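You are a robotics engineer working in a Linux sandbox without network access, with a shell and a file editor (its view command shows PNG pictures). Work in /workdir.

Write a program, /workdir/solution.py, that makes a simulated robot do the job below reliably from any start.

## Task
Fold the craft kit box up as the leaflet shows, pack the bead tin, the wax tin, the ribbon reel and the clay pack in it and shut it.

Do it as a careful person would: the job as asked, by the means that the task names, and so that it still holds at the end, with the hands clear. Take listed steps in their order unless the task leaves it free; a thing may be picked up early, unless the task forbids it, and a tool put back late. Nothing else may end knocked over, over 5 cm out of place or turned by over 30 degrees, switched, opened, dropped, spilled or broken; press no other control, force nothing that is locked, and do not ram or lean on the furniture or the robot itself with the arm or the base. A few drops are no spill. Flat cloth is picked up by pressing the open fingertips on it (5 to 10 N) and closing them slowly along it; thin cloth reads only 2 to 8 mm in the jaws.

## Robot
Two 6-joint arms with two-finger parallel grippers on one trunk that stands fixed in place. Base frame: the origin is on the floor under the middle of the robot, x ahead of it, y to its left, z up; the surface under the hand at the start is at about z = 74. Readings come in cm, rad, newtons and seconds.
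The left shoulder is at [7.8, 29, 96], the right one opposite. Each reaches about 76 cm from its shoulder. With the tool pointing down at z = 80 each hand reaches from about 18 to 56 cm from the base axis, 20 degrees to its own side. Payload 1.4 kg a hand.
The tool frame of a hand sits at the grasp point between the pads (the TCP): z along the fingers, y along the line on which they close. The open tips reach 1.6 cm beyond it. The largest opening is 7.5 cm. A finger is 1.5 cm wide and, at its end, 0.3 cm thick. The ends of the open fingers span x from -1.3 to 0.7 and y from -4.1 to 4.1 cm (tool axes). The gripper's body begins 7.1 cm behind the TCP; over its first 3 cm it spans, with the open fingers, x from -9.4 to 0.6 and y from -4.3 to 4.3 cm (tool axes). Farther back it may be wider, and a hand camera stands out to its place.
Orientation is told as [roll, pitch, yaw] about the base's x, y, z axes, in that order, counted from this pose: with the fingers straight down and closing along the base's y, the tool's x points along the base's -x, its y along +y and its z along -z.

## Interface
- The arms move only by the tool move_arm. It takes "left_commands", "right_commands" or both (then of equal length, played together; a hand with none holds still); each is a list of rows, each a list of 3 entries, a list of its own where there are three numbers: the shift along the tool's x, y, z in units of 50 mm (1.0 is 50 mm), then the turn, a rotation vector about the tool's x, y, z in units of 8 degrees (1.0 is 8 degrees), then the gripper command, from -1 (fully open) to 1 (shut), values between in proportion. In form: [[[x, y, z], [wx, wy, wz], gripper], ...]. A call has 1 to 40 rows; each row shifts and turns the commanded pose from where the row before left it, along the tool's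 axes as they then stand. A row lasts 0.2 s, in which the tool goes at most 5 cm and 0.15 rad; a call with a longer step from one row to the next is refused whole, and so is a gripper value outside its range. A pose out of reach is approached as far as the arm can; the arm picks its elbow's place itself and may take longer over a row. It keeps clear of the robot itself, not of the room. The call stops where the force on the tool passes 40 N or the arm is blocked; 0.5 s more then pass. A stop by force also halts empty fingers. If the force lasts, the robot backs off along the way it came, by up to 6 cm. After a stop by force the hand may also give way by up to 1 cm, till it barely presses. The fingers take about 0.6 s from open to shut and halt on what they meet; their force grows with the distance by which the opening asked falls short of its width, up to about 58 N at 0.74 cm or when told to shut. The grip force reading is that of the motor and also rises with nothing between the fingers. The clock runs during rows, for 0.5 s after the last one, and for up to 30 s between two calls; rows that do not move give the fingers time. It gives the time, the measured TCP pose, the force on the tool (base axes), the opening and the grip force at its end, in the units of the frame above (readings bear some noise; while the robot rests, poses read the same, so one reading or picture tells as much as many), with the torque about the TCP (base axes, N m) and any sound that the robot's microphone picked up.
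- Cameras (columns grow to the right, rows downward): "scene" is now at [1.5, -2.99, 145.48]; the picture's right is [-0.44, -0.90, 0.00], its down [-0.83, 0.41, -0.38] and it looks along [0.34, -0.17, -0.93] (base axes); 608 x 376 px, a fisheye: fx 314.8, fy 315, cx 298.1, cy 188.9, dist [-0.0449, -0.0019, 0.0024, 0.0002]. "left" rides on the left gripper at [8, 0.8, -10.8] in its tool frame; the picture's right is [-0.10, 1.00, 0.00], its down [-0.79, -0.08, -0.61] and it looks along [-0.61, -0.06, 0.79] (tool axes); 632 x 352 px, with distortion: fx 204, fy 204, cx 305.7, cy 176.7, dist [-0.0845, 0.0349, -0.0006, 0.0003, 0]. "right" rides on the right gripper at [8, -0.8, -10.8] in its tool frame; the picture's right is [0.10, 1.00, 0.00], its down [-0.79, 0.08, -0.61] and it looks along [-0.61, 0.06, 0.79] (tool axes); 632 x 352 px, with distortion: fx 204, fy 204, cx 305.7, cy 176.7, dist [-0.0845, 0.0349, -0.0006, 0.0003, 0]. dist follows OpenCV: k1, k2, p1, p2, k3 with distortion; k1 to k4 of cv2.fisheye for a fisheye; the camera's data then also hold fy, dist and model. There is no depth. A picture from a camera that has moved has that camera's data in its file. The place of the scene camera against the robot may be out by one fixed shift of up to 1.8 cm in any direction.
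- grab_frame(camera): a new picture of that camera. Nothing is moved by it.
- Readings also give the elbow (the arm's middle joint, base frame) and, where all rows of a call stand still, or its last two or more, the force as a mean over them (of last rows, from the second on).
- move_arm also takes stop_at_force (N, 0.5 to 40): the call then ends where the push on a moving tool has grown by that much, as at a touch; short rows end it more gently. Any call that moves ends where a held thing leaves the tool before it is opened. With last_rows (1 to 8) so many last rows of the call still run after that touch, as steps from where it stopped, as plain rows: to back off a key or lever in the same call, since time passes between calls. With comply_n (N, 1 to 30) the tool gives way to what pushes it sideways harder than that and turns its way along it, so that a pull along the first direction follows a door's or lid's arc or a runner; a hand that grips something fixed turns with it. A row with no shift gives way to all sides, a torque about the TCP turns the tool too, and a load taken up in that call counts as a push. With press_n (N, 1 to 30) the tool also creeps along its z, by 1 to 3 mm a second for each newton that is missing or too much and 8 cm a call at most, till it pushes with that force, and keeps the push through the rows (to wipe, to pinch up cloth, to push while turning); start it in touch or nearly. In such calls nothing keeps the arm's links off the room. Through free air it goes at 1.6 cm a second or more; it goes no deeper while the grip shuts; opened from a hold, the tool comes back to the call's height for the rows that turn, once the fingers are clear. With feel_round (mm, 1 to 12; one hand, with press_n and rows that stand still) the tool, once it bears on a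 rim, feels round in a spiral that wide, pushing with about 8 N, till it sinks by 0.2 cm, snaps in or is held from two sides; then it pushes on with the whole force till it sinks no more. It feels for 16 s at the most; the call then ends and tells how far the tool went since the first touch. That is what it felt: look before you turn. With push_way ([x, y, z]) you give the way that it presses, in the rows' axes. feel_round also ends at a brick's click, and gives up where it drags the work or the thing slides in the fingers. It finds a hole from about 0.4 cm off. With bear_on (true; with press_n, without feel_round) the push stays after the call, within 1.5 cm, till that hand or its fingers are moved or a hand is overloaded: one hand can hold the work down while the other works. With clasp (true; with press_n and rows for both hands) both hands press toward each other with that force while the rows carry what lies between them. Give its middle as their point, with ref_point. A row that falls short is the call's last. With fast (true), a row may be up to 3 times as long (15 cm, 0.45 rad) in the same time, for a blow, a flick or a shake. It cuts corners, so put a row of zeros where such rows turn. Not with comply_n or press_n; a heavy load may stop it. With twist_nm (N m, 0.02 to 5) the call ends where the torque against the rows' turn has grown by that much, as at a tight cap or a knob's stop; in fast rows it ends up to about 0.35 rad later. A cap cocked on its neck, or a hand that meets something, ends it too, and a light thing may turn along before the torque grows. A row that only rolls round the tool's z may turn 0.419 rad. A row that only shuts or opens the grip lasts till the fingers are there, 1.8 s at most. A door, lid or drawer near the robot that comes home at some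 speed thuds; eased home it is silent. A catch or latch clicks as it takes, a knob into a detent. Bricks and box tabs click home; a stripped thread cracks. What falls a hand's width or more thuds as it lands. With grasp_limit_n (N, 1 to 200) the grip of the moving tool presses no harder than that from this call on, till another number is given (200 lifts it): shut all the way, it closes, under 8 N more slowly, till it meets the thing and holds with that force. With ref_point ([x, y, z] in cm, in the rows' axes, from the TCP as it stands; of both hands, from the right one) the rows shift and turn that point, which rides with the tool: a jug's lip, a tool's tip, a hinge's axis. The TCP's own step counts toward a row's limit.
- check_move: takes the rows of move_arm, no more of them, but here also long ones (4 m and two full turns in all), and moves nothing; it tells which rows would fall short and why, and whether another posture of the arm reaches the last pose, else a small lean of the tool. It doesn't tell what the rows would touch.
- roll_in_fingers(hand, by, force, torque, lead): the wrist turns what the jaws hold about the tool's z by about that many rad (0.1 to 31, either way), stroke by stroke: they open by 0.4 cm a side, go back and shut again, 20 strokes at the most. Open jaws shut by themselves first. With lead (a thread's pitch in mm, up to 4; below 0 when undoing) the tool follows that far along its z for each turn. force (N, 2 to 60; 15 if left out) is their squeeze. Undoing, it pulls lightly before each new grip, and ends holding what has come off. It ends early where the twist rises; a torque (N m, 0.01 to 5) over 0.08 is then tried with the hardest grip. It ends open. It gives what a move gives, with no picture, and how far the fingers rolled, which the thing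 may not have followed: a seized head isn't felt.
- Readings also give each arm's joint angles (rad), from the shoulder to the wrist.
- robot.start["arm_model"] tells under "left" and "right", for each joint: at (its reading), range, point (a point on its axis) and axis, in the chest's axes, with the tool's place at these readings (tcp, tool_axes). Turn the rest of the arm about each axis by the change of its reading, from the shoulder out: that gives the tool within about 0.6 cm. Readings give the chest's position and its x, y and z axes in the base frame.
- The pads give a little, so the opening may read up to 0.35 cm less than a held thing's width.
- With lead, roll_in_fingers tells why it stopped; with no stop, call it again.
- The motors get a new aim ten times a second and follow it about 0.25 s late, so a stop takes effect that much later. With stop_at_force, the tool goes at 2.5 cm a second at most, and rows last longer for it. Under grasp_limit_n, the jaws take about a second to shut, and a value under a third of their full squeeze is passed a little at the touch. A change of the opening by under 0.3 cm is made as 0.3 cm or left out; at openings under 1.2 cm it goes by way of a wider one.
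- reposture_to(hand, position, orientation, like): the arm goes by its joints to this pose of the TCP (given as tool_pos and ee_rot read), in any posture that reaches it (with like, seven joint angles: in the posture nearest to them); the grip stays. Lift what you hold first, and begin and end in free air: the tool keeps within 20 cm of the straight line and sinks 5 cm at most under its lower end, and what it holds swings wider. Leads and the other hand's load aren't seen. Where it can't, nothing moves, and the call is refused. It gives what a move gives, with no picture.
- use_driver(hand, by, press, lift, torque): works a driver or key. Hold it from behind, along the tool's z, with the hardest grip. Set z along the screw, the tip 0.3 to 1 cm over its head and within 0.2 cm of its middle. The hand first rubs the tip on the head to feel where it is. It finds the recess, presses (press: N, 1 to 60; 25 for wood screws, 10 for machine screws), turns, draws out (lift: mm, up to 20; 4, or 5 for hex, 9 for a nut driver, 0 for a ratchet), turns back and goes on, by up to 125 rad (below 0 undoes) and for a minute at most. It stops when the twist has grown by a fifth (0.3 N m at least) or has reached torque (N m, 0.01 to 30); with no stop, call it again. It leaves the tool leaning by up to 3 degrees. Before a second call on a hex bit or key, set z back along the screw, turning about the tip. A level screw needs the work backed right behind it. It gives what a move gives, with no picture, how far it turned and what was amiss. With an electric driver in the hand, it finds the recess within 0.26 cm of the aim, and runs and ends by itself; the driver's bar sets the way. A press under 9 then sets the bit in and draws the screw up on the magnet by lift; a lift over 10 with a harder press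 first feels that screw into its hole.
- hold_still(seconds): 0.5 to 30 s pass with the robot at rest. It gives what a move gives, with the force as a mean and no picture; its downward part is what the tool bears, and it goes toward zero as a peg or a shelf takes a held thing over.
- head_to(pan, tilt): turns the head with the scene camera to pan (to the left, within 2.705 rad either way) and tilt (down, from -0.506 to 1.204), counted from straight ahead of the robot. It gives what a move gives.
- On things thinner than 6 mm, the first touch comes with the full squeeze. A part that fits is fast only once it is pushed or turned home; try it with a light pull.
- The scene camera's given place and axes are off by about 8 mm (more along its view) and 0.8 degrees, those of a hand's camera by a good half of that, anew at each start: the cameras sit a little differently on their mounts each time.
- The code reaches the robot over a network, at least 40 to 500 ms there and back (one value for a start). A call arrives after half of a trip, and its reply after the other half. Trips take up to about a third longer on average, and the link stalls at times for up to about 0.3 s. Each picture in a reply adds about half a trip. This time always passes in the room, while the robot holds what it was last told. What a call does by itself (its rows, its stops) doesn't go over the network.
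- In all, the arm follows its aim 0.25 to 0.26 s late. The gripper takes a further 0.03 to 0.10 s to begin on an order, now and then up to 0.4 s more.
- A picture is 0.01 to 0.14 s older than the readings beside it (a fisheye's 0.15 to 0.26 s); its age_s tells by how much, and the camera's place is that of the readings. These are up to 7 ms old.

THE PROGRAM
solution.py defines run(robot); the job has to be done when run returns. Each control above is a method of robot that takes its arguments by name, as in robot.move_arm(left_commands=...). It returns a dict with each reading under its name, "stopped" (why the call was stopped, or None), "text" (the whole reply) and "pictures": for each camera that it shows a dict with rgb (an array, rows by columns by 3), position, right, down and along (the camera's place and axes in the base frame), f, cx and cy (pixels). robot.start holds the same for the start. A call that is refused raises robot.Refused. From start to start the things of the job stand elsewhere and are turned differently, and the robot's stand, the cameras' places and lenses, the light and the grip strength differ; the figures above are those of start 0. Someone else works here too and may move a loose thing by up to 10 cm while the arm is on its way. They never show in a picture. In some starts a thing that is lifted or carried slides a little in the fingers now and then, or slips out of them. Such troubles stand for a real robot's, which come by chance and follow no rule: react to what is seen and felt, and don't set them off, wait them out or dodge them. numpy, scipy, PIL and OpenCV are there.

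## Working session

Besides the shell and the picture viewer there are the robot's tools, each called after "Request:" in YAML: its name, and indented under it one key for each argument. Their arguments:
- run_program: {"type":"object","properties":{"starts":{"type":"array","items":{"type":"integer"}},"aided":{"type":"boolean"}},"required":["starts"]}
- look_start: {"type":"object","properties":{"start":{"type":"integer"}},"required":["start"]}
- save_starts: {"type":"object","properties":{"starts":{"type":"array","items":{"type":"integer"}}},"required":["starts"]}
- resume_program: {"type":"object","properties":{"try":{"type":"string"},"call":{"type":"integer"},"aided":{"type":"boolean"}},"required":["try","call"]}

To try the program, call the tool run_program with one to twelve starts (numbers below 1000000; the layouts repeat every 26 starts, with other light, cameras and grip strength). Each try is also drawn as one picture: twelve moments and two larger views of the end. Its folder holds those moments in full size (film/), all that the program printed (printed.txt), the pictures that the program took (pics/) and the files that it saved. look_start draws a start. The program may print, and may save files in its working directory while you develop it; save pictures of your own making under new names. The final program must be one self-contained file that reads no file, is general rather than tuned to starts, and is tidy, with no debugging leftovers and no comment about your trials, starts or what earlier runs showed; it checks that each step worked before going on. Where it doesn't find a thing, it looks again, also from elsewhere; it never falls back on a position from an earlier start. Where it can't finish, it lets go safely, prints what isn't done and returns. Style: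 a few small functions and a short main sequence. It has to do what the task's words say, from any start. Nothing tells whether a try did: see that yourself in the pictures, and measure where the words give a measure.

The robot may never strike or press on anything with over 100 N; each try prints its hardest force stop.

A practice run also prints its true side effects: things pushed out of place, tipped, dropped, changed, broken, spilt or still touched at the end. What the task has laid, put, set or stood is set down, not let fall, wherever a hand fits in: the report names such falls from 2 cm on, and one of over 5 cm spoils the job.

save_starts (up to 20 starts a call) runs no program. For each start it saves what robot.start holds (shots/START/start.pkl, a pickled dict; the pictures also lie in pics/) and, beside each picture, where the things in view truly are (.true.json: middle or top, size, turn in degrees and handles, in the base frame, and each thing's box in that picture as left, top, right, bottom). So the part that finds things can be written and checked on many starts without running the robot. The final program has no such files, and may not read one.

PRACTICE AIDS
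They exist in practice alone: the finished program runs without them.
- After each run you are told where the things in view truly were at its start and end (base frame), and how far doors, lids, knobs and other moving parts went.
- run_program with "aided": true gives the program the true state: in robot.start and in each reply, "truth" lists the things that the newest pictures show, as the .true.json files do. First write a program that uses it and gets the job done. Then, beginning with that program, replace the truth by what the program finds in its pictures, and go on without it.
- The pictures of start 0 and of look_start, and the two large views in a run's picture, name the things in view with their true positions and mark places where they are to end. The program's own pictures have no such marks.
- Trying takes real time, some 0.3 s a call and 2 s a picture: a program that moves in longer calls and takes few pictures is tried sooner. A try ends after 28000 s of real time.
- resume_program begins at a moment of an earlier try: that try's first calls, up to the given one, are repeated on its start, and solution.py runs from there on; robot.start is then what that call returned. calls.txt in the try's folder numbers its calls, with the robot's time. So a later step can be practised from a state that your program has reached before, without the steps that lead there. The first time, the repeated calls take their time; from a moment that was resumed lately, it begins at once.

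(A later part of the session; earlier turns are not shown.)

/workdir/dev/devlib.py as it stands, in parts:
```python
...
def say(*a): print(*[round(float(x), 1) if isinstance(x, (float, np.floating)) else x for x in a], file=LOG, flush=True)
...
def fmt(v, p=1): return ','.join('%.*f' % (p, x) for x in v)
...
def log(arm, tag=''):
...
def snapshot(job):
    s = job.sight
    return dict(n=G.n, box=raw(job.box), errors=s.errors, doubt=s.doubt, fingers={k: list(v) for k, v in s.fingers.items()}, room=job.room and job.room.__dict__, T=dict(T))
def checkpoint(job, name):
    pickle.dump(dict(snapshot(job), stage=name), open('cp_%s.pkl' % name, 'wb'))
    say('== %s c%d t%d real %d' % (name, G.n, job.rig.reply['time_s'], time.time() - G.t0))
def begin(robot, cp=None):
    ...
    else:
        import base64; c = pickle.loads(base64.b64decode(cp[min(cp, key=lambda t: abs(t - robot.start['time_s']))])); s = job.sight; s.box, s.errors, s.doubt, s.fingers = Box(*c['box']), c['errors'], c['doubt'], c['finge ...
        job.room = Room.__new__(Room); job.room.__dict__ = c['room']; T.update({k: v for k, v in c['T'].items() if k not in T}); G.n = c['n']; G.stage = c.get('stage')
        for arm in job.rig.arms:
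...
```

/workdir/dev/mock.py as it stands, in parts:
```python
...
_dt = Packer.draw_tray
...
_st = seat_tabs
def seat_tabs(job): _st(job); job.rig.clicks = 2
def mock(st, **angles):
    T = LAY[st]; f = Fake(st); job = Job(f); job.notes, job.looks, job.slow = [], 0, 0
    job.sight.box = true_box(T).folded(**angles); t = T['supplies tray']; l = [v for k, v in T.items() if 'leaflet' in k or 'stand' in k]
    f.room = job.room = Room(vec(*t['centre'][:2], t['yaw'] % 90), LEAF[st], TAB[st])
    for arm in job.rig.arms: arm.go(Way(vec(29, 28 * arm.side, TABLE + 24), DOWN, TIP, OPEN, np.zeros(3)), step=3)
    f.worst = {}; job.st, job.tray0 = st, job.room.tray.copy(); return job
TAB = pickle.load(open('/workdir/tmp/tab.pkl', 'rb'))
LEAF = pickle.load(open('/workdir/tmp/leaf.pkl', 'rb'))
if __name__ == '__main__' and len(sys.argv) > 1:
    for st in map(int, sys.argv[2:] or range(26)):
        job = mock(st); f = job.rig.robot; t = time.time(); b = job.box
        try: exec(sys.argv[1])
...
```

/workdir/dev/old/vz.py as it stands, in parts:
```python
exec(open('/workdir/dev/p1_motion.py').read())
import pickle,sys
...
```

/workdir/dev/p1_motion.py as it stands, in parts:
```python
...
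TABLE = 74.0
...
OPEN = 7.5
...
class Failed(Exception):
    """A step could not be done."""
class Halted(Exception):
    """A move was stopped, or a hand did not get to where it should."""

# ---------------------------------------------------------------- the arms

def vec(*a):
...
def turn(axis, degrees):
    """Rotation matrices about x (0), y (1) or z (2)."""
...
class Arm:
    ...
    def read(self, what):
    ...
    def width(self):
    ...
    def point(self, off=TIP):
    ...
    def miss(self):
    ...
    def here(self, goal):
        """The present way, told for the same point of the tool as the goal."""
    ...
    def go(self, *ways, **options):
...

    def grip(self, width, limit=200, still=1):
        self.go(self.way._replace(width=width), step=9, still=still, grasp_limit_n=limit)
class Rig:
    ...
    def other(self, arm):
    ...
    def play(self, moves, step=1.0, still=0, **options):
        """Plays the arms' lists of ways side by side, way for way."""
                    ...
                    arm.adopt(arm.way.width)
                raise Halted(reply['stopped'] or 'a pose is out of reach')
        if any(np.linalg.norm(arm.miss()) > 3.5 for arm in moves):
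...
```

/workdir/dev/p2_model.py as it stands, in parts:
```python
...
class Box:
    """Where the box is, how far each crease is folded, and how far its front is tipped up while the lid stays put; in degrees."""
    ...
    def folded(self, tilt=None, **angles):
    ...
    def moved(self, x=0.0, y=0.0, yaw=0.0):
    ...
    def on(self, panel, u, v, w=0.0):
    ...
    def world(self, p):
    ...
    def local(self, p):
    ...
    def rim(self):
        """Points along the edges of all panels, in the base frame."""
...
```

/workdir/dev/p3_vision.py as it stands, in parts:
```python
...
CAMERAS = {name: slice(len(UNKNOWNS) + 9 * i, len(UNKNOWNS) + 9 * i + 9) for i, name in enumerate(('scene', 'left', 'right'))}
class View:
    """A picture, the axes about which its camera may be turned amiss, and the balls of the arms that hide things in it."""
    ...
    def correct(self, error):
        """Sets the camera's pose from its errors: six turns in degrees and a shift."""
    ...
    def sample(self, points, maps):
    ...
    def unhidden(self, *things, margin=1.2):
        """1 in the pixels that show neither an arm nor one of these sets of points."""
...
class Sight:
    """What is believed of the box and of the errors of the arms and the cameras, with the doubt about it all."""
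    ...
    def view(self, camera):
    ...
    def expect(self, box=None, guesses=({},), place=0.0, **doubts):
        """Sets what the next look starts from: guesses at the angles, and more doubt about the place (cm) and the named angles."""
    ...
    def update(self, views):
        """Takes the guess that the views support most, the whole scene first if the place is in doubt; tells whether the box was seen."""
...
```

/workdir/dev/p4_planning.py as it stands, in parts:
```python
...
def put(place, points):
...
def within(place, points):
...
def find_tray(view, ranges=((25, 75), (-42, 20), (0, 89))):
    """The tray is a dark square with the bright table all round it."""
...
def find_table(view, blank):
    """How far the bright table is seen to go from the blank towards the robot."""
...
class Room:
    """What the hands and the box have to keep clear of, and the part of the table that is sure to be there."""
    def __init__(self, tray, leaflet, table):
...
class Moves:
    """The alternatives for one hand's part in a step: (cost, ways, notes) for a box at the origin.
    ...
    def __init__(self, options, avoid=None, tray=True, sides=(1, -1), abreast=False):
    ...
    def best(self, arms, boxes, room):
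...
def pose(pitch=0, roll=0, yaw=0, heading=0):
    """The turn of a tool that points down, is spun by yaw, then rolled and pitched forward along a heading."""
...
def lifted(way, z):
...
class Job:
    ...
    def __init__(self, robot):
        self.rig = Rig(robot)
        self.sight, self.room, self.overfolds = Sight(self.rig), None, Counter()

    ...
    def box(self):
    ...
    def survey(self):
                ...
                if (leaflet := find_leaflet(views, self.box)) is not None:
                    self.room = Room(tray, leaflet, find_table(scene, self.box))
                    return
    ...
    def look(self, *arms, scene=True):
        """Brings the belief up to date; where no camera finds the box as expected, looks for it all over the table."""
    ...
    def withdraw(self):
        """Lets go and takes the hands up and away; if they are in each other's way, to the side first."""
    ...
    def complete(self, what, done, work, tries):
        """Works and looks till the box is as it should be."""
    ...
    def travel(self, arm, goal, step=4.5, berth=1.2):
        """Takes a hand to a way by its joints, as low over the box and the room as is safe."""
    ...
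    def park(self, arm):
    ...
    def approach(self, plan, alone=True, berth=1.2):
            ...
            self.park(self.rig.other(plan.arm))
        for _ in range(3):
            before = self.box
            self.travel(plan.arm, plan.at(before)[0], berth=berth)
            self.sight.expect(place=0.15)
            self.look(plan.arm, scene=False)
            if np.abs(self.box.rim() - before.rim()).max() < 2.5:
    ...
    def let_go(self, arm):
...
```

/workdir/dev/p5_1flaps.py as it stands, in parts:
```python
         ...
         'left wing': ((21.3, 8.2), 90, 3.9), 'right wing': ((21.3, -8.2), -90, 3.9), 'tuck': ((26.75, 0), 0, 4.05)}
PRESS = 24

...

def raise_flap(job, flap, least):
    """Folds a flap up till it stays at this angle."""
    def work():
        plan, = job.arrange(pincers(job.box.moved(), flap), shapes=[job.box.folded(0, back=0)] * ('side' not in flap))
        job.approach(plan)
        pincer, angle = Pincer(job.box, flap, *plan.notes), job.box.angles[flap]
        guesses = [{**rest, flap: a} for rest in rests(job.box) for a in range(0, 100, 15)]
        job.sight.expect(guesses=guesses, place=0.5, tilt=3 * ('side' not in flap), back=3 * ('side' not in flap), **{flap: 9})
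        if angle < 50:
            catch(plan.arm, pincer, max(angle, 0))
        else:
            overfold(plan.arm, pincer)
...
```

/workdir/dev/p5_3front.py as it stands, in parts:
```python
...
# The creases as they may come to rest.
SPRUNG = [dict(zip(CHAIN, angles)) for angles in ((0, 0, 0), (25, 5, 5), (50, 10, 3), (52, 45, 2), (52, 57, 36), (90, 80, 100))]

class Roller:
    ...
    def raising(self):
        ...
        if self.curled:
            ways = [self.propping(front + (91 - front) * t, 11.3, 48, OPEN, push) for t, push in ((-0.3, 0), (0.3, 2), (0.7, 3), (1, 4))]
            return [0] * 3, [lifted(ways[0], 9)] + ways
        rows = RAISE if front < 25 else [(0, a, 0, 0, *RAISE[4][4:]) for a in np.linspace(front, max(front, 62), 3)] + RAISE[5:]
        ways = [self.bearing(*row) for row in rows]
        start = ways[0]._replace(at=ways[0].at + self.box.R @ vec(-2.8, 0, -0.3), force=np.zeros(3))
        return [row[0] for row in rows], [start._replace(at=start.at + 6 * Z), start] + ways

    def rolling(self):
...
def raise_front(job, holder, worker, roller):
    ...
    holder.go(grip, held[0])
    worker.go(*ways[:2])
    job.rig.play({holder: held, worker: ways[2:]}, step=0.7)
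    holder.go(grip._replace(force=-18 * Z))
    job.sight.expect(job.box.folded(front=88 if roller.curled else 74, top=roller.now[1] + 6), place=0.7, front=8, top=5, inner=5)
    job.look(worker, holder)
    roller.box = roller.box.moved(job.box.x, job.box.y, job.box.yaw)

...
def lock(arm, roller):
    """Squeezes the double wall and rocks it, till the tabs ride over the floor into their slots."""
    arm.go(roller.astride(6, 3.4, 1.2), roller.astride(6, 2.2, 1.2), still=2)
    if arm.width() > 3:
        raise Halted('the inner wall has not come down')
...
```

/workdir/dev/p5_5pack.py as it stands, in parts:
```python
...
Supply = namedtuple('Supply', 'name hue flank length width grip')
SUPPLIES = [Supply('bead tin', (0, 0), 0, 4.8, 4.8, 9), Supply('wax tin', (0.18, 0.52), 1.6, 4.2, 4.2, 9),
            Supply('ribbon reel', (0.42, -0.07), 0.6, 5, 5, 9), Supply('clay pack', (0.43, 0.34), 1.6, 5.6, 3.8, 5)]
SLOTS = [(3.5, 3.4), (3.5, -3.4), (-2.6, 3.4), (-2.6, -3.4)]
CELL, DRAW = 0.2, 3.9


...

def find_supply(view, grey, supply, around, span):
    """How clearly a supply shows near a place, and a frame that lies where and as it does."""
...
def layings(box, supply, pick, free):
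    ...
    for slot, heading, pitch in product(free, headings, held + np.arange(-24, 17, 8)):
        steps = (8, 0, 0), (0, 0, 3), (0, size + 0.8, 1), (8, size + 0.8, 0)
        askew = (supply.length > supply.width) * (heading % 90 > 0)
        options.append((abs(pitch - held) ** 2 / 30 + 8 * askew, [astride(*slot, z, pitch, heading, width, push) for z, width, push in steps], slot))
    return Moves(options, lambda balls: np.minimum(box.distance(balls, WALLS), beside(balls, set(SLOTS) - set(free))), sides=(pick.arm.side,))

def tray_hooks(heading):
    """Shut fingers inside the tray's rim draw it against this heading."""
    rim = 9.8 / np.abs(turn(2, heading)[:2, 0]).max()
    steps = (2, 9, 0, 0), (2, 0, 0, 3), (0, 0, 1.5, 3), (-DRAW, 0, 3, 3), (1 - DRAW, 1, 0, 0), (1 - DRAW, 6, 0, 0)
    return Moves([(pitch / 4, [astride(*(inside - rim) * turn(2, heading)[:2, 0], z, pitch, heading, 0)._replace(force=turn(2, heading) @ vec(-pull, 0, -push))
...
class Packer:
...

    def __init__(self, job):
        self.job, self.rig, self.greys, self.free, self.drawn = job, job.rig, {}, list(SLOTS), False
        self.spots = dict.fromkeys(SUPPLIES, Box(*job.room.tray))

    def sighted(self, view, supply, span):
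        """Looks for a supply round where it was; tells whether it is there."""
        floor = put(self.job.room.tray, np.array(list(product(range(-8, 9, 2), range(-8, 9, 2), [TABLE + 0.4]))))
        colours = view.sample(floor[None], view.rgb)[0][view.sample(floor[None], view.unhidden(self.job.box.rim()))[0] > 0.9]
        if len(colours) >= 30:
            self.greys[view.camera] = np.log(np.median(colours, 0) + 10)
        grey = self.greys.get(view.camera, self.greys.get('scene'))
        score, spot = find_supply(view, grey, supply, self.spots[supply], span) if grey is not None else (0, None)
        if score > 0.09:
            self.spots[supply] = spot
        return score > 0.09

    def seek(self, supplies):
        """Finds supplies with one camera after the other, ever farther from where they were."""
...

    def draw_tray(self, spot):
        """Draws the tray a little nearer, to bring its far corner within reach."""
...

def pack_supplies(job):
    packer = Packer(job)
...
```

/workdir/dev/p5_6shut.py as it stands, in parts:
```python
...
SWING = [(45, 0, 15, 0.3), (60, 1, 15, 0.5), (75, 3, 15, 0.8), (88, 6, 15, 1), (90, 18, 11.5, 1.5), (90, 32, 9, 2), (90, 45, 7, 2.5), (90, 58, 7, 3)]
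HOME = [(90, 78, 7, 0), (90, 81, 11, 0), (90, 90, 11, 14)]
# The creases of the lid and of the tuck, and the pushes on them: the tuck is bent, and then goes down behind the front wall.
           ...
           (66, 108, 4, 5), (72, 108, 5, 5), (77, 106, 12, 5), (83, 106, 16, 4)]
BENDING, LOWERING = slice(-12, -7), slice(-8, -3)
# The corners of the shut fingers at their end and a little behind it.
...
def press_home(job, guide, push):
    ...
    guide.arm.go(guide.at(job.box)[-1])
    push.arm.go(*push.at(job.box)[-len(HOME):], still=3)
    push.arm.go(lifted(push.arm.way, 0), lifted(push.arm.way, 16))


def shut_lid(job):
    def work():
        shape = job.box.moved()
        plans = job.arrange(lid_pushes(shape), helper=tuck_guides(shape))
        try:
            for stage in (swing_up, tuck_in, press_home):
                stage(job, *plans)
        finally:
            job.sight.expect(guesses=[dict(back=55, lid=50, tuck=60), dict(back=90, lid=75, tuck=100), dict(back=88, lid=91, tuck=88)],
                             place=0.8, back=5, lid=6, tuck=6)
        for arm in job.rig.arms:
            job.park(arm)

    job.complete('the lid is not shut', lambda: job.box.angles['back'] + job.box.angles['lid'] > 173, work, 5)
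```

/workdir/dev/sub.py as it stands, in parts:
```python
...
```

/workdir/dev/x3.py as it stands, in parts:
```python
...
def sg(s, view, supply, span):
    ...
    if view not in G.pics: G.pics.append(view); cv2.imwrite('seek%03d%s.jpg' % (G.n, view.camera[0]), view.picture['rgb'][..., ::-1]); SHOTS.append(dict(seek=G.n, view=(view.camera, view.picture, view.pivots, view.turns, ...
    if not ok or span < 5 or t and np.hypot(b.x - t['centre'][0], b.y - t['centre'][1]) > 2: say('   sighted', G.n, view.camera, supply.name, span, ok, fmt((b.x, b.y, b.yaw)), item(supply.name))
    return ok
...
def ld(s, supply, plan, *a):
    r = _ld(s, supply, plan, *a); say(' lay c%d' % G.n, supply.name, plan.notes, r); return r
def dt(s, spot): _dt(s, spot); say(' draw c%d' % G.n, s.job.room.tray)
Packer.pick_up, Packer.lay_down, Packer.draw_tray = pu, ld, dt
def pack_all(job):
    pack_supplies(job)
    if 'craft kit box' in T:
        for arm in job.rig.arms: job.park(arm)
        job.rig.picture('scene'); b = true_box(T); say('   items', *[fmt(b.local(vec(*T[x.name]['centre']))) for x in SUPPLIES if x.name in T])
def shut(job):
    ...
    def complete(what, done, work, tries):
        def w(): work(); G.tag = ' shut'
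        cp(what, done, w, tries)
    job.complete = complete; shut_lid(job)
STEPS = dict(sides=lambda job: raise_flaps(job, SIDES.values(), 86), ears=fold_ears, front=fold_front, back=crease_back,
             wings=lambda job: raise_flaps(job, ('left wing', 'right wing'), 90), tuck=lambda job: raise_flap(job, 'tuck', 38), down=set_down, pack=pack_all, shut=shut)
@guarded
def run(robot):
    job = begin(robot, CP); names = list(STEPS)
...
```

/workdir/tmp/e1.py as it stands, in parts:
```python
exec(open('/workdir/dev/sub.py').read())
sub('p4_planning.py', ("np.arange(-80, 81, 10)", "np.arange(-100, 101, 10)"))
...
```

View /workdir/tmp/m.png

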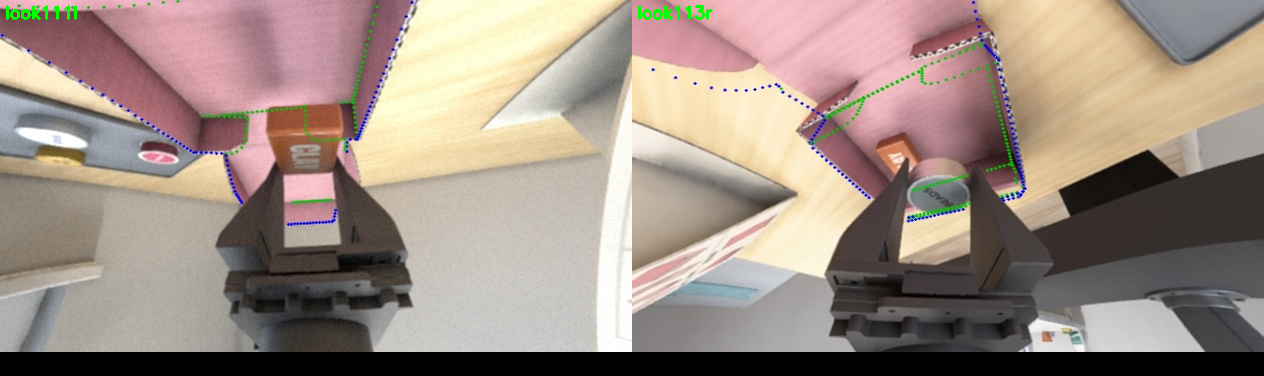

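```bash
cd /workdir; mkdir -p dev/bak059; cp dev/p*.py dev/devlib.py dev/x3.py dev/bak059/; cat > tmp/e.py <<'E'
exec(open('/workdir/dev/sub.py').read())
sub('dev/p1_motion.py',
('''# ---------------------------------------------------------------- the arms
''','''class Slipped(Halted):
    """A move was stopped because the jaws lost what they bore on."""


# ---------------------------------------------------------------- the arms
'''),
('''                raise Halted(reply['stopped'] or 'a pose is out of reach')''',
'''                why = reply['stopped'] or 'a pose is out of reach'
                raise Slipped(why) if 'left the tool' in why else Halted(why)'''),
('''    def grip(self, width''','''    def descend(self, goal):
        """Goes down to a way, making up for what the hand is off sideways a little above it."""
        start = self.here(goal).at
        self.go(goal._replace(at=goal.at + (start - goal.at) * 2.6 / (start - goal.at)[2], force=np.zeros(3)), step=1.3)
        self.go(goal._replace(at=goal.at + self.miss() * (1, 1, 0)))

    def grip(self, width'''))
sub('dev/p5_3front.py',
('(52, 45, 2), (52, 57, 36),','(52, 45, 2), (18, 50, 30), (52, 57, 36),'),
('''            ways = [self.propping(front + (91 - front) * t, 11.3, 48, OPEN, push) for t, push in ((-0.3, 0), (0.3, 2), (0.7, 3), (1, 4))]
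            return [0] * 3, [lifted(ways[0], 9)] + ways
        rows = RAISE if front < 25 else [(0, a, 0, 0, *RAISE[4][4:]) for a in np.linspace(front, max(front, 62), 3)] + RAISE[5:]
        ways = [self.bearing(*row) for row in rows]
        start = ways[0]._replace(at=ways[0].at + self.box.R @ vec(-2.8, 0, -0.3), force=np.zeros(3))
        return [row[0] for row in rows], [start._replace(at=start.at + 6 * Z), start] + ways
''','''            steps = (-0.3, 0), (0.3, 2), (0.7, 3), (1, 4)
            tilts, ways = [0] * 4, [self.propping(max(front + (91 - front) * t, 10), 11.3, 48, OPEN, push) for t, push in steps]
        else:
            rows = RAISE if front < 25 else [(0, a, 0, 0, *RAISE[4][4:]) for a in np.linspace(front, max(front, 62), 3)] + RAISE[5:]
            tilts, ways = [row[0] for row in rows], [self.bearing(*row) for row in rows]
        back, under = (2.5, 0) if self.curled else (4.2, 2)
        lead = [ways[0]._replace(at=ways[0].at + self.box.R @ vec(-u, 0, z), force=np.zeros(3)) for u, z in ((back, 6), (back, -under), (0.5, -under))]
        return tilts, lead + ways
'''),
('''    worker.go(*ways[:2])
    job.rig.play({holder: held, worker: ways[2:]}, step=0.7)''','''    worker.go(*ways[:3])
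    job.rig.play({holder: held, worker: ways[3:]}, step=0.7)'''),
('''    job.sight.expect(job.box.folded(front=88 if roller.curled else 74, top=roller.now[1] + 6), place=0.7, front=8, top=5, inner=5)
    job.look(worker, holder)
''','''    job.sight.expect(guesses=[dict(front=88 if roller.curled else 70, top=roller.now[1] + 6), {}], place=0.7, front=8, top=5, inner=5)
    job.look(worker, holder)
    if job.box.angles['front'] < 40:
        raise Halted('the front has not come up')
'''),
('''    arm.go(roller.astride(6, 3.4, 1.2), roller.astride(6, 2.2, 1.2), still=2)
''','''    for _ in range(3):
        with suppress(Slipped):
            arm.go(roller.astride(6, min(arm.way.width, 3.4), 1.2), roller.astride(6, 2.2, 1.2), still=2, grasp_limit_n=200)
            break
'''),
('''def seat_tabs(job):
    """Presses on the top of the double wall, so that the tabs click home."""
    plan, = job.arrange(Moves([(abs(v) / 2 + abs(pitch) / 4 + abs(askew) / 8,
                                [Box(0, 0, 0).way(vec(-7.1, v, z), pose(pitch, yaw=flip, heading=askew), 0, (0, 0, -push))
                                 for z, push in ((10, 0), (6, 0), (5.1, 18), (6, 0), (10, 0))], None)
                               for v, pitch, flip, askew in product((0, -4, 4), (-15, 0, 15), (0, 180), range(-45, 46, 15))]))
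    ways = job.approach(plan)
    job.sight.expect(guesses=SPRUNG[-2:], place=0.4, front=3, top=5, inner=5)
    job.overfolds['top'] += 1
    plan.arm.go(*ways[:3], still=3)
    plan.arm.go(*ways[3:], step=2)
''','''def presses(u):
    """Shut fingers press down at the height of the walls."""
    return Moves([(abs(v) / 2 + abs(pitch) / 4 + abs(askew) / 8,
                   [Box(0, 0, 0).way(vec(u, v, z), pose(pitch, yaw=flip, heading=askew), 0, (0, 0, -push))
                    for z, push in ((10, 0), (6.5, 0), (5.1, 18), (6, 0), (10, 0))], None)
                  for v, pitch, flip, askew in product((0, -4, 4), (-15, 0, 15), (0, 180), range(-45, 46, 15))])


def press(job, plan, **expected):
    ways = job.approach(plan)
    job.sight.expect(place=0.4, **expected)
    plan.arm.go(*ways[:3], still=3)
    plan.arm.go(*ways[3:], step=2)


def seat_tabs(job):
    """Presses on the top of the double wall, so that the tabs click home."""
    job.overfolds['top'] += 1
    press(job, *job.arrange(presses(-7.1)), guesses=SPRUNG[-2:], front=3, top=5, inner=5)
'''))
sub('dev/p5_1flaps.py',
('''        raise_flap(job, flap, least)
''','''        raise_flap(job, flap, least)


def fold_lid_flaps(job):
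    """The wings are checked again after the tuck, since the hand works close by them."""
    raise_flaps(job, WINGS, 90)
    raise_flap(job, 'tuck', 38)
    for wing in WINGS:
        job.sight.expect(guesses=[{}, *({wing: angle} for angle in (30, 50, 70))], **{wing: 6})
        raise_flap(job, wing, 88)
'''),
('PRESS = 24',"WINGS, PRESS = ('left wing', 'right wing'), 24"))
sub('dev/p6_main.py',("""        raise_flaps(job, ('left wing', 'right wing'), 90)
        raise_flap(job, 'tuck', 38)
""","        fold_lid_flaps(job)\n"))
sub('dev/x3.py',("""wings=lambda job: raise_flaps(job, ('left wing', 'right wing'), 90), tuck=lambda job: raise_flap(job, 'tuck', 38),""","tuck=fold_lid_flaps,"))
sub('dev/p5_6shut.py',
('HOME = [(90, 78, 7, 0), (90, 81, 11, 0), (90, 90, 11, 14)]','HOME = [(90, 81, 11, 0), (90, 90, 11, 14)]'),
('slice(-12, -7), slice(-8, -3)','slice(-11, -6), slice(-7, -2)'),
('''    push.arm.go(*push.at(job.box)[-len(HOME):], still=3)
    push.arm.go(lifted(push.arm.way, 0), lifted(push.arm.way, 16))
''','''    push.arm.go(lifted(push.arm.way, 0), lifted(push.arm.way, 6.8))
    job.sight.expect(job.box.folded(back=88, lid=86, tuck=90), place=1, back=2, lid=4, tuck=4)
    job.look(guide.arm, push.arm)
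    push.arm.go(*push.at(job.box)[-len(HOME):], still=3)
    push.arm.go(lifted(push.arm.way, 0), lifted(push.arm.way, 14))
'''),
('''def shut_lid(job):
    def work():
        shape = job.box.moved()
        plans = job.arrange(lid_pushes(shape), helper=tuck_guides(shape))
        try:
            for stage in (swing_up, tuck_in, press_home):
                stage(job, *plans)
        finally:
            job.sight.expect(guesses=[dict(back=55, lid=50, tuck=60), dict(back=90, lid=75, tuck=100), dict(back=88, lid=91, tuck=88)],
                             place=0.8, back=5, lid=6, tuck=6)
        for arm in job.rig.arms:
            job.park(arm)

    job.complete('the lid is not shut', lambda: job.box.angles['back'] + job.box.angles['lid'] > 173, work, 5)
''','''def close_lid(job):
    """The box is given room behind it, since it slides that way under the push on the tuck."""
    shape = job.box.moved()
    plans = job.arrange(lid_pushes(shape), helper=tuck_guides(shape), shapes=[shape.folded(back=0, lid=90, tuck=0)])
    try:
        for stage in (swing_up, tuck_in, press_home):
            stage(job, *plans)
    finally:
        job.sight.expect(guesses=[dict(back=55, lid=50, tuck=60), dict(back=90, lid=75, tuck=100), dict(back=87, lid=91, tuck=88)],
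                         place=0.8, back=3, lid=6, tuck=6)


def shut_lid(job):
    def press_lid():
        job.overfolds['lid'] += 1
        press(job, presses(-4.5).best(job.rig.arms, [job.box], job.room), lid=4, tuck=4)

    angle = lambda: job.box.angles['back'] + job.box.angles['lid']
    job.complete('the lid is not shut', lambda: angle() > 178 - 2 * job.overfolds['lid'], lambda: press_lid() if angle() > 167 else close_lid(job), 7)
    for arm in job.rig.arms:
        job.park(arm)
'''))
sub('dev/p4_planning.py',
('''                    self.room = Room(tray, leaflet, find_table(scene, self.box))''','''                    self.room, self.first_view = Room(tray, leaflet, find_table(scene, self.box)), scene'''),
('''self.sight, self.room, self.overfolds = Sight(self.rig), None, Counter()''','''self.sight, self.room, self.first_view, self.overfolds = Sight(self.rig), None, None, Counter()'''))
sub('dev/p5_5pack.py',
('''SUPPLIES = [Supply('bead tin', (0, 0), 0, 4.8, 4.8, 9), Supply('wax tin', (0.18, 0.52), 1.6, 4.2, 4.2, 9),
            Supply('ribbon reel', (0.42, -0.07), 0.6, 5, 5, 9), Supply('clay pack', (0.43, 0.34), 1.6, 5.6, 3.8, 5)]
SLOTS = [(3.5, 3.4), (3.5, -3.4), (-2.6, 3.4), (-2.6, -3.4)]
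CELL, DRAW = 0.2, 3.9
''','''SUPPLIES = [Supply('bead tin', (0, 0), 0, 4.8, 4.8, 12), Supply('wax tin', (0.18, 0.56), 1.6, 4.2, 4.2, 12),
            Supply('ribbon reel', (0.6, -0.18), 0, 4.6, 4.6, 10), Supply('clay pack', (0.43, 0.34), 1.6, 5.6, 3.8, 5)]
SLOTS = [(3.6, 3.4), (3.6, -3.4), (-2.2, 3.4), (-2.2, -3.4)]
CELL, DRAW = 0.2, 4.0
'''),
('''def find_supply(''','''def tray_grey(view, tray, box):
    """The log of the commonest hue on the tray's floor, if enough of that is seen."""
    floor = put(tray, np.array(list(product(range(-9, 10), range(-9, 10), [TABLE + 0.4]))))[None]
    colours = np.log(view.sample(floor, view.rgb)[view.sample(floor, view.unhidden(box.rim())) > 0.9] + 10)
    alike = np.linalg.norm(np.diff(colours)[:, None] - np.diff(colours), axis=-1) < 0.08
    return np.median(colours[alike[alike.sum(1).argmax()]], 0) if len(colours) > 80 else None


def find_supply('''),
('''        steps = (8, 0, 0), (0, 0, 3), (0, size + 0.8, 1), (8, size + 0.8, 0)
        askew = (supply.length > supply.width) * (heading % 90 > 0)
        options.append((abs(pitch - held) ** 2 / 30 + 8 * askew, [astride''','''        steps = (8, 0, 0), (0, 0, 3), (0, size + 1, 1), (8, size + 1, 0)
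        askew = (supply.length > supply.width) * (heading % 90 > 0)
        depth = supply.length if (heading % 180 in (0, 15, 165)) == (size == supply.width) else supply.width
        cost = abs(pitch - held) ** 2 / 30 + 8 * askew + 4 * ((depth > 4.5) == (slot[0] < 0))
        options.append((cost, [astride'''),
('def tray_hooks(heading):','def tray_hooks(heading, far):'),
('(-DRAW, 0, 3, 3), (1 - DRAW, 1, 0, 0), (1 - DRAW, 6, 0, 0)','(-far, 0, 3, 3), (1 - far, 1, 0, 0), (1 - far, 6, 0, 0)'))
s=open('dev/p5_5pack.py').read()
def cut(s,a,b,new): i=s.index(a); j=s.index(b,i); return s[:i]+new+s[j:]
s=cut(s,'    def __init__(self, job):','    def seek(','''    def __init__(self, job):
        self.job, self.rig, self.greys, self.free, self.tries = job, job.rig, {}, list(SLOTS), Counter()
        self.spots = dict.fromkeys(SUPPLIES, Box(*job.room.tray))

    def sighted(self, view, supply, span):
        """Looks for a supply round where it was; tells whether it is there."""
        if (grey := tray_grey(view, self.job.room.tray, self.job.box)) is not None:
            self.greys[view.camera] = grey
        grey = self.greys.get(view.camera, self.greys.get('scene'))
        score, spot = find_supply(view, grey, supply, self.spots[supply], span) if grey is not None else (0, None)
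        if score > 0.08:
            self.spots[supply] = spot
        return score > 0.08

''')
s=cut(s,'    def draw_tray(','def pack_supplies','''    def tray_shift(self):
        """How far the tray has been moved since the start."""
        job = self.job
        views = job.first_view.correct(job.sight.errors[CAMERAS['scene']]), job.sight.view('scene')
        start, now = (find_tray(view, job.room.tray[:, None] + np.outer((7.5, 7.5, 18), (-1, 1))) for view in views)
        if start is None or now is None:
            raise Failed('the tray is not seen')
        job.room.tray = now
        return (now - start) * (1, 1, 0)

    def draw_tray(self, spot):
        """Draws the tray a little nearer, to bring its far corner within reach; it has to stay near its place."""
        room, arm = self.job.room, min(self.rig.arms, key=lambda arm: np.hypot(spot.x - 6, spot.y - 30 * arm.side))
        heading = np.degrees(np.arctan2(spot.y - 30 * arm.side, spot.x - 6))
        far = DRAW - np.linalg.norm(shift := self.tray_shift()) * np.sign(-shift @ turn(2, heading)[:, 0])
        self.tries['draw'] += 1 if far > 0.6 else 4
        if far > 0.6:
            plan = tray_hooks(heading - room.tray[2], far + 0.4 * (self.tries['draw'] - 1)).best([arm], [Box(*room.tray)], room)
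            self.job.travel(arm, plan.at(Box(*room.tray))[0]._replace(width=OPEN))
            if (tray := find_tray(self.job.sight.view(arm.name), room.tray[:, None] + np.outer((3, 3, 9), (-1, 1)))) is not None:
                room.tray = tray
            arm.go(*plan.at(Box(*room.tray)), step=0.8)
            self.job.park(arm)
            self.tray_shift()

    def pick_up(self, supply, plan):
        """Looks from close by and takes a supply; gives the ways that led to it, or None if it has moved or is missed."""
        arm, before = plan.arm, self.spots[supply]
        self.job.travel(arm, plan.at(before)[0])
        if not self.sighted(self.job.sight.view(arm.name), supply, 3):
            self.tries['look', supply] += 1
            if self.tries['look', supply] % 3:
                return None
        spot = self.spots[supply]
        turned = (spot.yaw - before.yaw + 90) % 180 - 90
        if abs(turned) > 30:
            return None
        _, *ways = plan.at(Box(spot.x, spot.y, before.yaw + turned))
        arm.go(ways[0], step=1.3)
        arm.descend(ways[1])
        if not self.holds(arm, supply, plan.notes[1]):
            return self.job.let_go(arm)
        return ways

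    def holds(self, arm, supply, size):
        arm.grip(0, supply.grip, still=4)
        return abs(arm.width() - size) < 0.8

    def lay_down(self, supply, plan, size, source):
        """Tells whether the supply has got into its slot; if it cannot, it is put back."""
        arm = plan.arm
        for attempt in range(3):
            with suppress(Halted):
                arm.go(lifted(source[2]._replace(width=0) if attempt == 0 else arm.way, 4), step=1.3)
                _, down, opened, up = self.job.approach(plan, berth=3.5)
                arm.descend(down)
                if arm.miss()[2] > -1.2 - 0.4 * attempt and arm.width() > size - 0.8:
                    arm.go(opened._replace(at=arm.way.at), step=9, still=2)
                    arm.go(up, step=1.5)
                    return True
            if not self.holds(arm, supply, size):
                self.spots[supply] = Box(*arm.point()[:2], 0)
                return False
        self.job.travel(arm, source[0]._replace(width=0), berth=3.5)
        arm.go(source[1]._replace(width=0), source[1], source[2])
        return False

    def carry(self, supply, picks):
        """Tells whether a supply was laid into the box, and sees where it has come to lie."""
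        job, (pick, lay) = self.job, self.plan_carry(supply, picks)
        job.park(self.rig.other(pick.arm))
        if not (source := self.pick_up(supply, pick)) or not self.lay_down(supply, lay, pick.notes[1], source):
            return False
        self.tries['lay', supply] += 1
        job.park(pick.arm)
        job.sight.expect(place=0.5)
        job.look()
        self.spots[supply] = Box(*job.box.world((*lay.notes, 0))[:2], job.box.yaw + 90)
        self.sighted(job.sight.view('scene'), supply, 6)
        return True

    def slot_of(self, supply):
        """The slot that a supply lies in well enough: clear of the other slots and of where the tuck goes."""
        spot, lays = self.spots[supply], self.tries['lay', supply]
        at = self.job.box.local(spot.origin)[:2]
        slot = min(self.free, key=lambda slot: np.linalg.norm(at - slot))
        depth = supply.width + (supply.length - supply.width) * abs(np.cos(np.radians(spot.yaw - self.job.box.yaw)))
        well = np.linalg.norm(at - slot) < 1.5 + 0.4 * lays and at[0] - depth / 2 > -5.8
        return slot if np.abs(at).max() < 7 and (well or lays > 2 or self.picks(supply)[0].cost > 60) else None

    def pack(self, supply):
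        for _ in range(14):
            if slot := self.slot_of(supply):
                return self.free.remove(slot)
            spot, picks = self.spots[supply], self.picks(supply)
            far = np.hypot(spot.x - 6, abs(spot.y) - 30) > 61 and np.abs(within(self.job.room.tray, spot.origin)).max() < 10
            try:
                if picks[0].cost > 35 and far and self.tries['draw'] < 4:
                    self.draw_tray(spot)
                elif picks[0].cost > 500:
                    raise Failed(f'the {supply.name} is out of reach')
                elif self.carry(supply, picks):
                    continue
            except Halted:
                self.job.withdraw()
            self.seek(self.spots)
        raise Failed(f'the {supply.name} is not packed')


''')
open('dev/p5_5pack.py','w').write(s)
E
python3 tmp/e.py; cat dev/mock.py; cat tmp/whole.txt; cat dev/mall.sh
```

```text
# dry run without the simulator: python3 dev/mock.py "<python statements using job>" starts...
exec(open('/workdir/dev/vt.py').read())
import traceback
class Fake:
    class Refused(Exception): pass
    def __init__(s, st):
        s.start = start(st); s.r = {k: v for k, v in s.start.items() if k != 'pictures'}; s.calls = s.rows = 0; s.least = 9; s.worst = {}
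        s.pose = {n: (vec(*s.r[n + '_tool_pos']), Rotation.from_euler('xyz', s.r[n + '_ee_rot']).as_matrix() @ DOWN) for n in ('left', 'right')}
    def out(s):
        for n, (p, R) in s.pose.items(): s.r[n + '_tool_pos'], s.r[n + '_ee_rot'] = p, Rotation.from_matrix(R @ DOWN).as_euler('xyz')
        s.calls += 1; s.r['time_s'] += .9; return dict(s.r)
    def note(s, k, v, *more):
        if v < s.worst.get(k, (99,))[0]: s.worst[k] = (round(float(v), 2), s.tag, *more)
    def move_arm(s, left_commands=None, right_commands=None, **o):
        assert not (left_commands and right_commands) or len(left_commands) == len(right_commands)
        for i in range(len(left_commands or right_commands)):
            for n, rows in (('left', left_commands), ('right', right_commands)):
                if not rows: continue
                assert 1 <= len(rows) <= 40
                d, w, g = rows[i]; assert np.linalg.norm(d) <= 1 and np.linalg.norm(w) * np.radians(8) <= .15 and -1 <= g <= 1
                p, R = s.pose[n]; s.pose[n] = p + R @ vec(*d) * 5, R @ Rotation.from_rotvec(vec(*w) * np.radians(8)).as_matrix()
                s.r['text'] = ''; s.r[n + '_gripper_width'] = max((1 - g) / 2 * OPEN, s.thick)
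                s.note('slack', slack(inverse(1 if n == 'left' else -1, *s.pose[n])))
            balls = [arm_balls(sd, inverse(sd, *s.pose[n]), s.r[n + '_gripper_width']) for n, sd in (('left', 1), ('right', -1))]
            s.note('apart', apart(*balls)); c = np.array([s.room.clearance(b, False) - RADII for b in balls]); i = np.unravel_index(c.argmin(), c.shape); s.note('room', c.min(), i[1], np.array(balls)[i].round())
            s.rows += 1; s.r['time_s'] += .2
        return s.out()
    thick = .3; tag = ''
    def reposture_to(s, hand, position, orientation): s.pose[hand] = vec(*position), Rotation.from_euler('xyz', orientation).as_matrix() @ DOWN; return s.out()
    def head_to(s, **k): return s.out()
    def hold_still(s, **k): return s.out()
def mock_look(s, *arms, scene=True):
    s.looks += len(arms or s.busy()) + scene; g = s.sight.guesses[-1]; g = {**g, 'tilt': 0, 'back': g['tilt']} if g.get('tilt') else g; s.sight.guesses = ({},)
    s.sight.box = s.box.folded(**{k: np.float64(min(a, s.box.angles[k] + 55) if k in FLAPS and 'lid' not in g else min(a, 88) if k in EARS else a) for k, a in g.items()})
Arm.miss = lambda s: np.zeros(3)
Job.look = mock_look
_sl, _ar = Job.slide, Job.arrange
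def sl(s, plan, goal): s.notes.append('>%s%.0f(%d,%d,%d)' % (plan.arm.name[0], plan.cost, goal.x, goal.y, goal.yaw)); s.rig.robot.tag = 'slide'; _sl(s, plan, goal)
def ar(s, *a, **k):
    t = time.time(); n = sys._getframe(1).f_code.co_name; p = _ar(s, *a, **k); s.rig.robot.tag = n; s.slow = max(s.slow, time.time() - t)
    s.notes.append('+'.join('%s%.0f' % (x.arm.name[0], x.cost) for x in p)); return p
Job.slide, Job.arrange = sl, ar
def mock_sighted(s, view, supply, span):
    t = LAY[s.job.st][supply.name]; d = s.job.room.tray - s.job.tray0; s.spots[supply] = Box(t['centre'][0] + d[0], t['centre'][1] + d[1], t['yaw'] % 180 * (supply.length > supply.width)); return True
Packer.sighted = mock_sighted
Sight.view = lambda s, c: None
find_tray = lambda *a: None
_pu, _ld = Packer.pick_up, Packer.lay_down
def pu(s, supply, plan): s.rig.robot.thick = plan.notes[1]; s.rig.robot.tag = 'pick'; s.job.notes.append('%s:%s%.0f/%d' % (supply.name[0], plan.arm.name[0], plan.cost, plan.notes[0])); return _pu(s, supply, plan)
def ld(s, *a): s.rig.robot.tag = 'lay'; r = _ld(s, *a); s.rig.robot.thick = .3; return r
Packer.pick_up, Packer.lay_down = pu, ld
_dt = Packer.draw_tray
def dt(s, spot): s.job.notes.append('DRAW'); s.rig.robot.tag = 'draw'; _dt(s, spot)
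Packer.draw_tray = dt
DONE = dict(front=90, top=80, inner=100, **{k: 88 for k in [*EARS, *SIDES.values()]})
OPENBOX = {**DONE, 'back': 32, 'left wing': 92, 'right wing': 92, 'tuck': 48}
_st = seat_tabs
def seat_tabs(job): _st(job); job.rig.clicks = 2
def mock(st, **angles):
    T = LAY[st]; f = Fake(st); job = Job(f); job.notes, job.looks, job.slow = [], 0, 0
    job.sight.box = true_box(T).folded(**angles); t = T['supplies tray']; l = [v for k, v in T.items() if 'leaflet' in k or 'stand' in k]
    f.room = job.room = Room(vec(*t['centre'][:2], t['yaw'] % 90), LEAF[st], TAB[st])
    for arm in job.rig.arms: arm.go(Way(vec(29, 28 * arm.side, TABLE + 24), DOWN, TIP, OPEN, np.zeros(3)), step=3)
    f.worst = {}; job.st, job.tray0 = st, job.room.tray.copy(); return job
TAB = pickle.load(open('/workdir/tmp/tab.pkl', 'rb'))
LEAF = pickle.load(open('/workdir/tmp/leaf.pkl', 'rb'))
if __name__ == '__main__' and len(sys.argv) > 1:
    for st in map(int, sys.argv[2:] or range(26)):
        job = mock(st); f = job.rig.robot; t = time.time(); b = job.box
        try: exec(sys.argv[1])
        except Failed as e: job.notes.append('FAILED %s' % e)
        print(st, '(%d,%d,%d)' % (b.x, b.y, b.yaw), *job.notes, '| c%d t%d p%d cpu%d/%d' % (f.calls, f.r['time_s'], job.looks, time.time() - t, job.slow), *['%s%s' % (k, v) for k, v in f.worst.items() if v[0] < {'slack': .02, 'apart': 1.5, 'room': -2}[k]], flush=True)
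raise_flaps(job, SIDES.values(), 86); job.notes.append('|'); fold_ears(job); job.notes.append('|'); fold_front(job); job.notes.append('|'); crease_back(job); job.notes.append('|'); raise_flaps(job, ('left wing', 'right wing'), 90); raise_flap(job, 'tuck', 38); job.notes.append('|'); set_down(job); job.notes.append('|'); pack_supplies(job); job.notes.append('|'); shut_lid(job)
#!/bin/bash
cd /workdir; python3 dev/mock.py "$1" $(seq 0 12) > tmp/m1.txt 2>&1 & python3 dev/mock.py "$1" $(seq 13 25) > tmp/m2.txt 2>&1; wait; cat tmp/m1.txt tmp/m2.txtTraceback (most recent call last):
  File "/workdir/tmp/e.py", line 2, in <module>
    sub('dev/p1_motion.py',
    ~~~^^^^^^^^^^^^^^^^^^^^
    ('''# ---------------------------------------------------------------- the arms
    ^^^^^^^^^^^^^^^^^^^^^^^^^^^^^^^^^^^^^^^^^^^^^^^^^^^^^^^^^^^^^^^^^^^^^^^^^^^^^^^
    ...<14 lines>...
    
    
        def grip(self, width'''))
        ^^^^^^^^^^^^^^^^^^^^^^^^^
  File "<string>", line 2, in sub
FileNotFoundError: [Errno 2] No such file or directory: '/workdir/dev/dev/p1_motion.py'
```

```bash
cd /workdir; python3 - <<'E'
s=open('tmp/e.py').read().replace("sub('dev/","sub('")
s=s.replace("4 * ((depth > 4.5) == (slot[0] < 0))","5 * ((supply.width > 4.5) == (slot[0] < 0)) + 3 * (depth > 5)")
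i=s.index("    def tray_shift(self):"); j=s.index("    def pick_up(")
s=s[:i]+'''    def track_tray(self):
        """Sees where the tray is, and how far that is from where it stood at first."""
        job = self.job
        views = job.first_view.correct(job.sight.errors[CAMERAS['scene']]), job.sight.view('scene')
        start, now = (find_tray(view, job.room.tray[:, None] + np.outer((7.5, 7.5, 18), (-1, 1))) for view in views)
        if start is not None and now is not None:
            job.room.tray, self.shift = now, (now - start) * (1, 1, 0)

    def draw_tray(self, spot):
        """Draws the tray a little nearer, to bring its far corner within reach; it has to stay near its place."""
        room, arm = self.job.room, min(self.rig.arms, key=lambda arm: np.hypot(spot.x - 6, spot.y - 30 * arm.side))
        heading = np.degrees(np.arctan2(spot.y - 30 * arm.side, spot.x - 6))
        self.track_tray()
        away, aside, _ = self.shift @ turn(2, heading)
        far = away + np.sqrt(max(DRAW ** 2 - aside ** 2, 0))
        self.tries['draw'] += 1
        if far > 0.6:
            plan = tray_hooks(heading - room.tray[2], far + 0.4 * (self.tries['draw'] - 1)).best([arm], [Box(*room.tray)], room)
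            self.job.travel(arm, plan.at(Box(*room.tray))[0]._replace(width=OPEN))
            if (tray := find_tray(self.job.sight.view(arm.name), room.tray[:, None] + np.outer((3, 3, 9), (-1, 1)))) is not None:
                room.tray = tray
            arm.go(*plan.at(Box(*room.tray)), step=0.8)
            room.tray, self.shift = (place - far * turn(2, heading)[:, 0] for place in (room.tray, self.shift))

'''+s[j:]
s=s.replace("        self.spots = dict.fromkeys(SUPPLIES, Box(*job.room.tray))\n","        self.spots, self.shift = dict.fromkeys(SUPPLIES, Box(*job.room.tray)), np.zeros(3)\n")
open('tmp/e.py','w').write(s)
E
python3 tmp/e.py; cat > tmp/e2.py <<'E'
exec(open('/workdir/dev/sub.py').read())
sub('mock.py',
("""    t = LAY[s.job.st][supply.name];""","""    if span == 6: return True
    t = LAY[s.job.st][supply.name];"""),
("find_tray = lambda *a: None","find_tray = lambda *a: None\nPacker.track_tray = lambda s: None"),
("g = s.sight.guesses[-1];","g = s.sight.guesses[0 if len(s.sight.guesses) in (2, 4) and 'tilt' not in s.sight.guesses[0] and 'inner' not in s.sight.guesses[0] and not any('ear' in k for k in s.sight.guesses[0]) else -1];"))
sub('devlib.py',
("def dt(s, spot): _dt(s, spot); say(' draw c%d' % G.n, s.job.room.tray)","def dt(s, spot): a = s.shift; _dt(s, spot); say(' draw c%d' % G.n, s.job.room.tray, s.shift, item('supplies tray'))"),
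("if not ok or span < 5 or t and","if not ok or span == 6 and 0 or t and"),
("say(' lay c%d' % G.n, supply.name, plan.notes, r); return r","say(' lay c%d' % G.n, supply.name, plan.notes, r); return r\n_so = Packer.slot_of\ndef so(s, supply):\n    r = _so(s, supply); at = s.job.box.local(s.spots[supply].origin)[:2]\n    if np.abs(at).max() < 9: say('   lies', fmt(at), r, supply.name in T and fmt(true_box(T).local(vec(*T[supply.name]['centre']))))\n    return r\nPacker.slot_of = so"),
("def w(): work(); G.tag = ' shut'","def w(): work(); G.tag = ' shut'\n        def d(): r = done(); say('   seen %.1f+%.1f' % (job.box.angles['back'], job.box.angles['lid'])); return r"),
("cp(what, done, w, tries)","cp(what, d, w, tries)"),
("room=job.room and job.room.__dict__, T=dict(T))","room=job.room and job.room.__dict__, T=dict(T))\ndef first_view(job): v = job.first_view; return (v.camera, v.picture, v.pivots, v.turns, v.balls)"),
("dict(snapshot(job), stage=name)","dict(snapshot(job), stage=name, first=first_view(job))"),
("G.stage = c.get('stage')","G.stage = c.get('stage'); job.first_view = c.get('first') and View(*c['first'])"))
E
python3 tmp/e2.py; sed -i "s/raise_flaps(job, ('left wing', 'right wing'), 90); raise_flap(job, 'tuck', 38)/fold_lid_flaps(job)/" tmp/whole.txt; time python3 dev/mock.py "$(cat tmp/whole.txt)" 14 4 23
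```

```text
14 (34,7,69) >l0(37,12,69) l24 l24 >l7(31,3,69) r3 r3 | >r0(34,-3,69) l3+r6+r4 >r0(31,6,49) r0+l6+l3 >l2(37,0,99) l2+r20+r4 r0+l12+l4 | l6+r2 r0 | >l2(28,9,109) l12 | >l2(37,-3,99) l4 l4 >l2(25,9,29) l2 l2 l8 | | r5 w:r5/30 l9 b:l11/30 r22 c:r17/45 DRAW >l0(34,15,39) l16 r:l18/45 | >r2(34,3,79) r2+l0 | c257 t804 p141 cpu29/6 slack(0.0, 'lay') room(-3.46, 'work', 27, array([18., 25., 85.]))
4 (38,19,0) l2 l2 >l0(40,21,0) l2 l2 | >l0(40,21,-30) r3+l9+l18 >l4(34,30,-50) l2+r24+r7 >l6(31,24,-30) r2+l31+l4 >l0(49,18,10) l0+r16+r6 | l2+r30 l0 | >l8(31,33,-50) l38 | l4 l4 l6 l6 >l0(31,33,-60) l18 | | >l2(34,24,-40) l11 c:l14/20 l0 b:l2/20 l2 w:l0/10 l2 r:l5/30 | >l0(34,21,-100) l2+r7 | c248 t757 p138 cpu37/4 slack(-0.0, 'close_lid')
23 (31,20,-13) >l0(43,12,-13) l6 l6 >l0(43,9,-23) l20 l20 | >l0(46,9,-13) l2+r9+r29 l0+r28+r15 >l2(46,12,-3) r2+l15+l24 >l15(31,3,17) r47+l32+l4 | >r15(46,9,7) >l0(49,9,17) l13+r7 l0 | >r2(43,12,-43) r62 | >r2(31,18,-23) l50 l50 >r9(31,18,-33) l7 l7 >l17(44,13,-103) >l20(58,9,-173) l6 | | >l12(52,9,-203) r16 c:r2/20 l0 b:l2/0 l2 w:l7/38 l0 r:l2/20 | >l2(43,9,-223) r6+l4 | c277 t859 p153 cpu54/10 slack(0.0, 'slide') room(-3.93, 'work', 20, array([18.,  6., 87.]))Traceback (most recent call last):
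  File "/workdir/tmp/e2.py", line 7, in <module>
    sub('devlib.py',
    ~~~^^^^^^^^^^^^^
    ("def dt(s, spot): _dt(s, spot); say(' draw c%d' % G.n, s.job.room.tray)","def dt(s, spot): a = s.shift; _dt(s, spot); say(' draw c%d' % G.n, s.job.room.tray, s.shift, item('supplies tray'))"),
    ^^^^^^^^^^^^^^^^^^^^^^^^^^^^^^^^^^^^^^^^^^^^^^^^^^^^^^^^^^^^^^^^^^^^^^^^^^^^^^^^^^^^^^^^^^^^^^^^^^^^^^^^^^^^^^^^^^^^^^^^^^^^^^^^^^^^^^^^^^^^^^^^^^^^^^^^^^^^^^^^^^^^^^^^^^^^^^^^^^^^^^^^^^^^^^^^^
    ...<5 lines>...
    ("dict(snapshot(job), stage=name)","dict(snapshot(job), stage=name, first=first_view(job))"),
    ^^^^^^^^^^^^^^^^^^^^^^^^^^^^^^^^^^^^^^^^^^^^^^^^^^^^^^^^^^^^^^^^^^^^^^^^^^^^^^^^^^^^^^^^^^^^^
    ("G.stage = c.get('stage')","G.stage = c.get('stage'); job.first_view = c.get('first') and View(*c['first'])"))
    ^^^^^^^^^^^^^^^^^^^^^^^^^^^^^^^^^^^^^^^^^^^^^^^^^^^^^^^^^^^^^^^^^^^^^^^^^^^^^^^^^^^^^^^^^^^^^^^^^^^^^^^^^^^^^^^
  File "<string>", line 4, in sub
AssertionError: ('devlib.py', "def dt(s, spot): _dt(s, spot); say(' draw c%d' % G.n, s.job.room.tray)", 0)

real	2m2.351s
user	1m56.222s
sys	0m5.277s
```

```bash
cd /workdir; cat > tmp/t.py <<'E'
exec(open('/workdir/dev/vt.py').read())
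import re
np.set_printoptions(precision=1,suppress=True)
for r in sorted(glob.glob('runs/059_start*')):
    S=shots(r[5:]); out=[]
    for n in re.findall(r'raised c\d+ #(\d+)',open(r+'/log.txt').read())[:3]:
        s=S[int(n)]; g=sight_of(s); before=Box(*S[int(n)-1]['box']).angles
        if before['top']+before['inner']>68: continue
        g.box=g.box.folded(front=before['front'],top=before['top']); g.guesses=[dict(front=70,top=before['top']+6),{}]
        ok=g.update(views_of(s)); out.append('%d/%d%s'%(g.box.angles['front'],true_box(s['T']).angles['front'],'' if ok else '!'))
    # wing re-check on the look that followed the tuck
    t=open(r+'/log.txt').read(); m=re.findall(r'#(\d+)[^\n]*\n== tuck',t)
    if m:
        s=S[int(m[0])]
        for wing in WINGS:
            g=sight_of(s); g.update(views_of(s)); g.expect(guesses=[{}, *({wing: a} for a in (30,50,70))], **{wing: 6}); b=g.box.angles[wing]; g.update(views_of(s)); out.append('| %d>%d/%d'%(b,g.box.angles[wing],true_box(s['T']).angles[wing]))
    print(r[9:],*out)
E
python3 tmp/t.py
```

```text
start1 64/72 | 94>95/95 | 94>94/94
start10 66/69 | 94>92/95 | 96>97/94
start11 68/69
start12 70/67 | 91>91/91 | 93>94/93
start13 63/62 | 88>29/88 | 97>96/94
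start14 66/68 | 92>92/91 | 96>96/96
start23 63/63 | 89>86/66 | 98>98/97
start4 69/66 | 87>30/87 | 95>96/95
start6 65/75 | 92>93/92 | 97>96/97
start7 0/66 | 87>30/87 | 97>96/95
start8 66/65 | 94>95/93 | 97>96/97
start9 1/0 -1/0 -1/0
```

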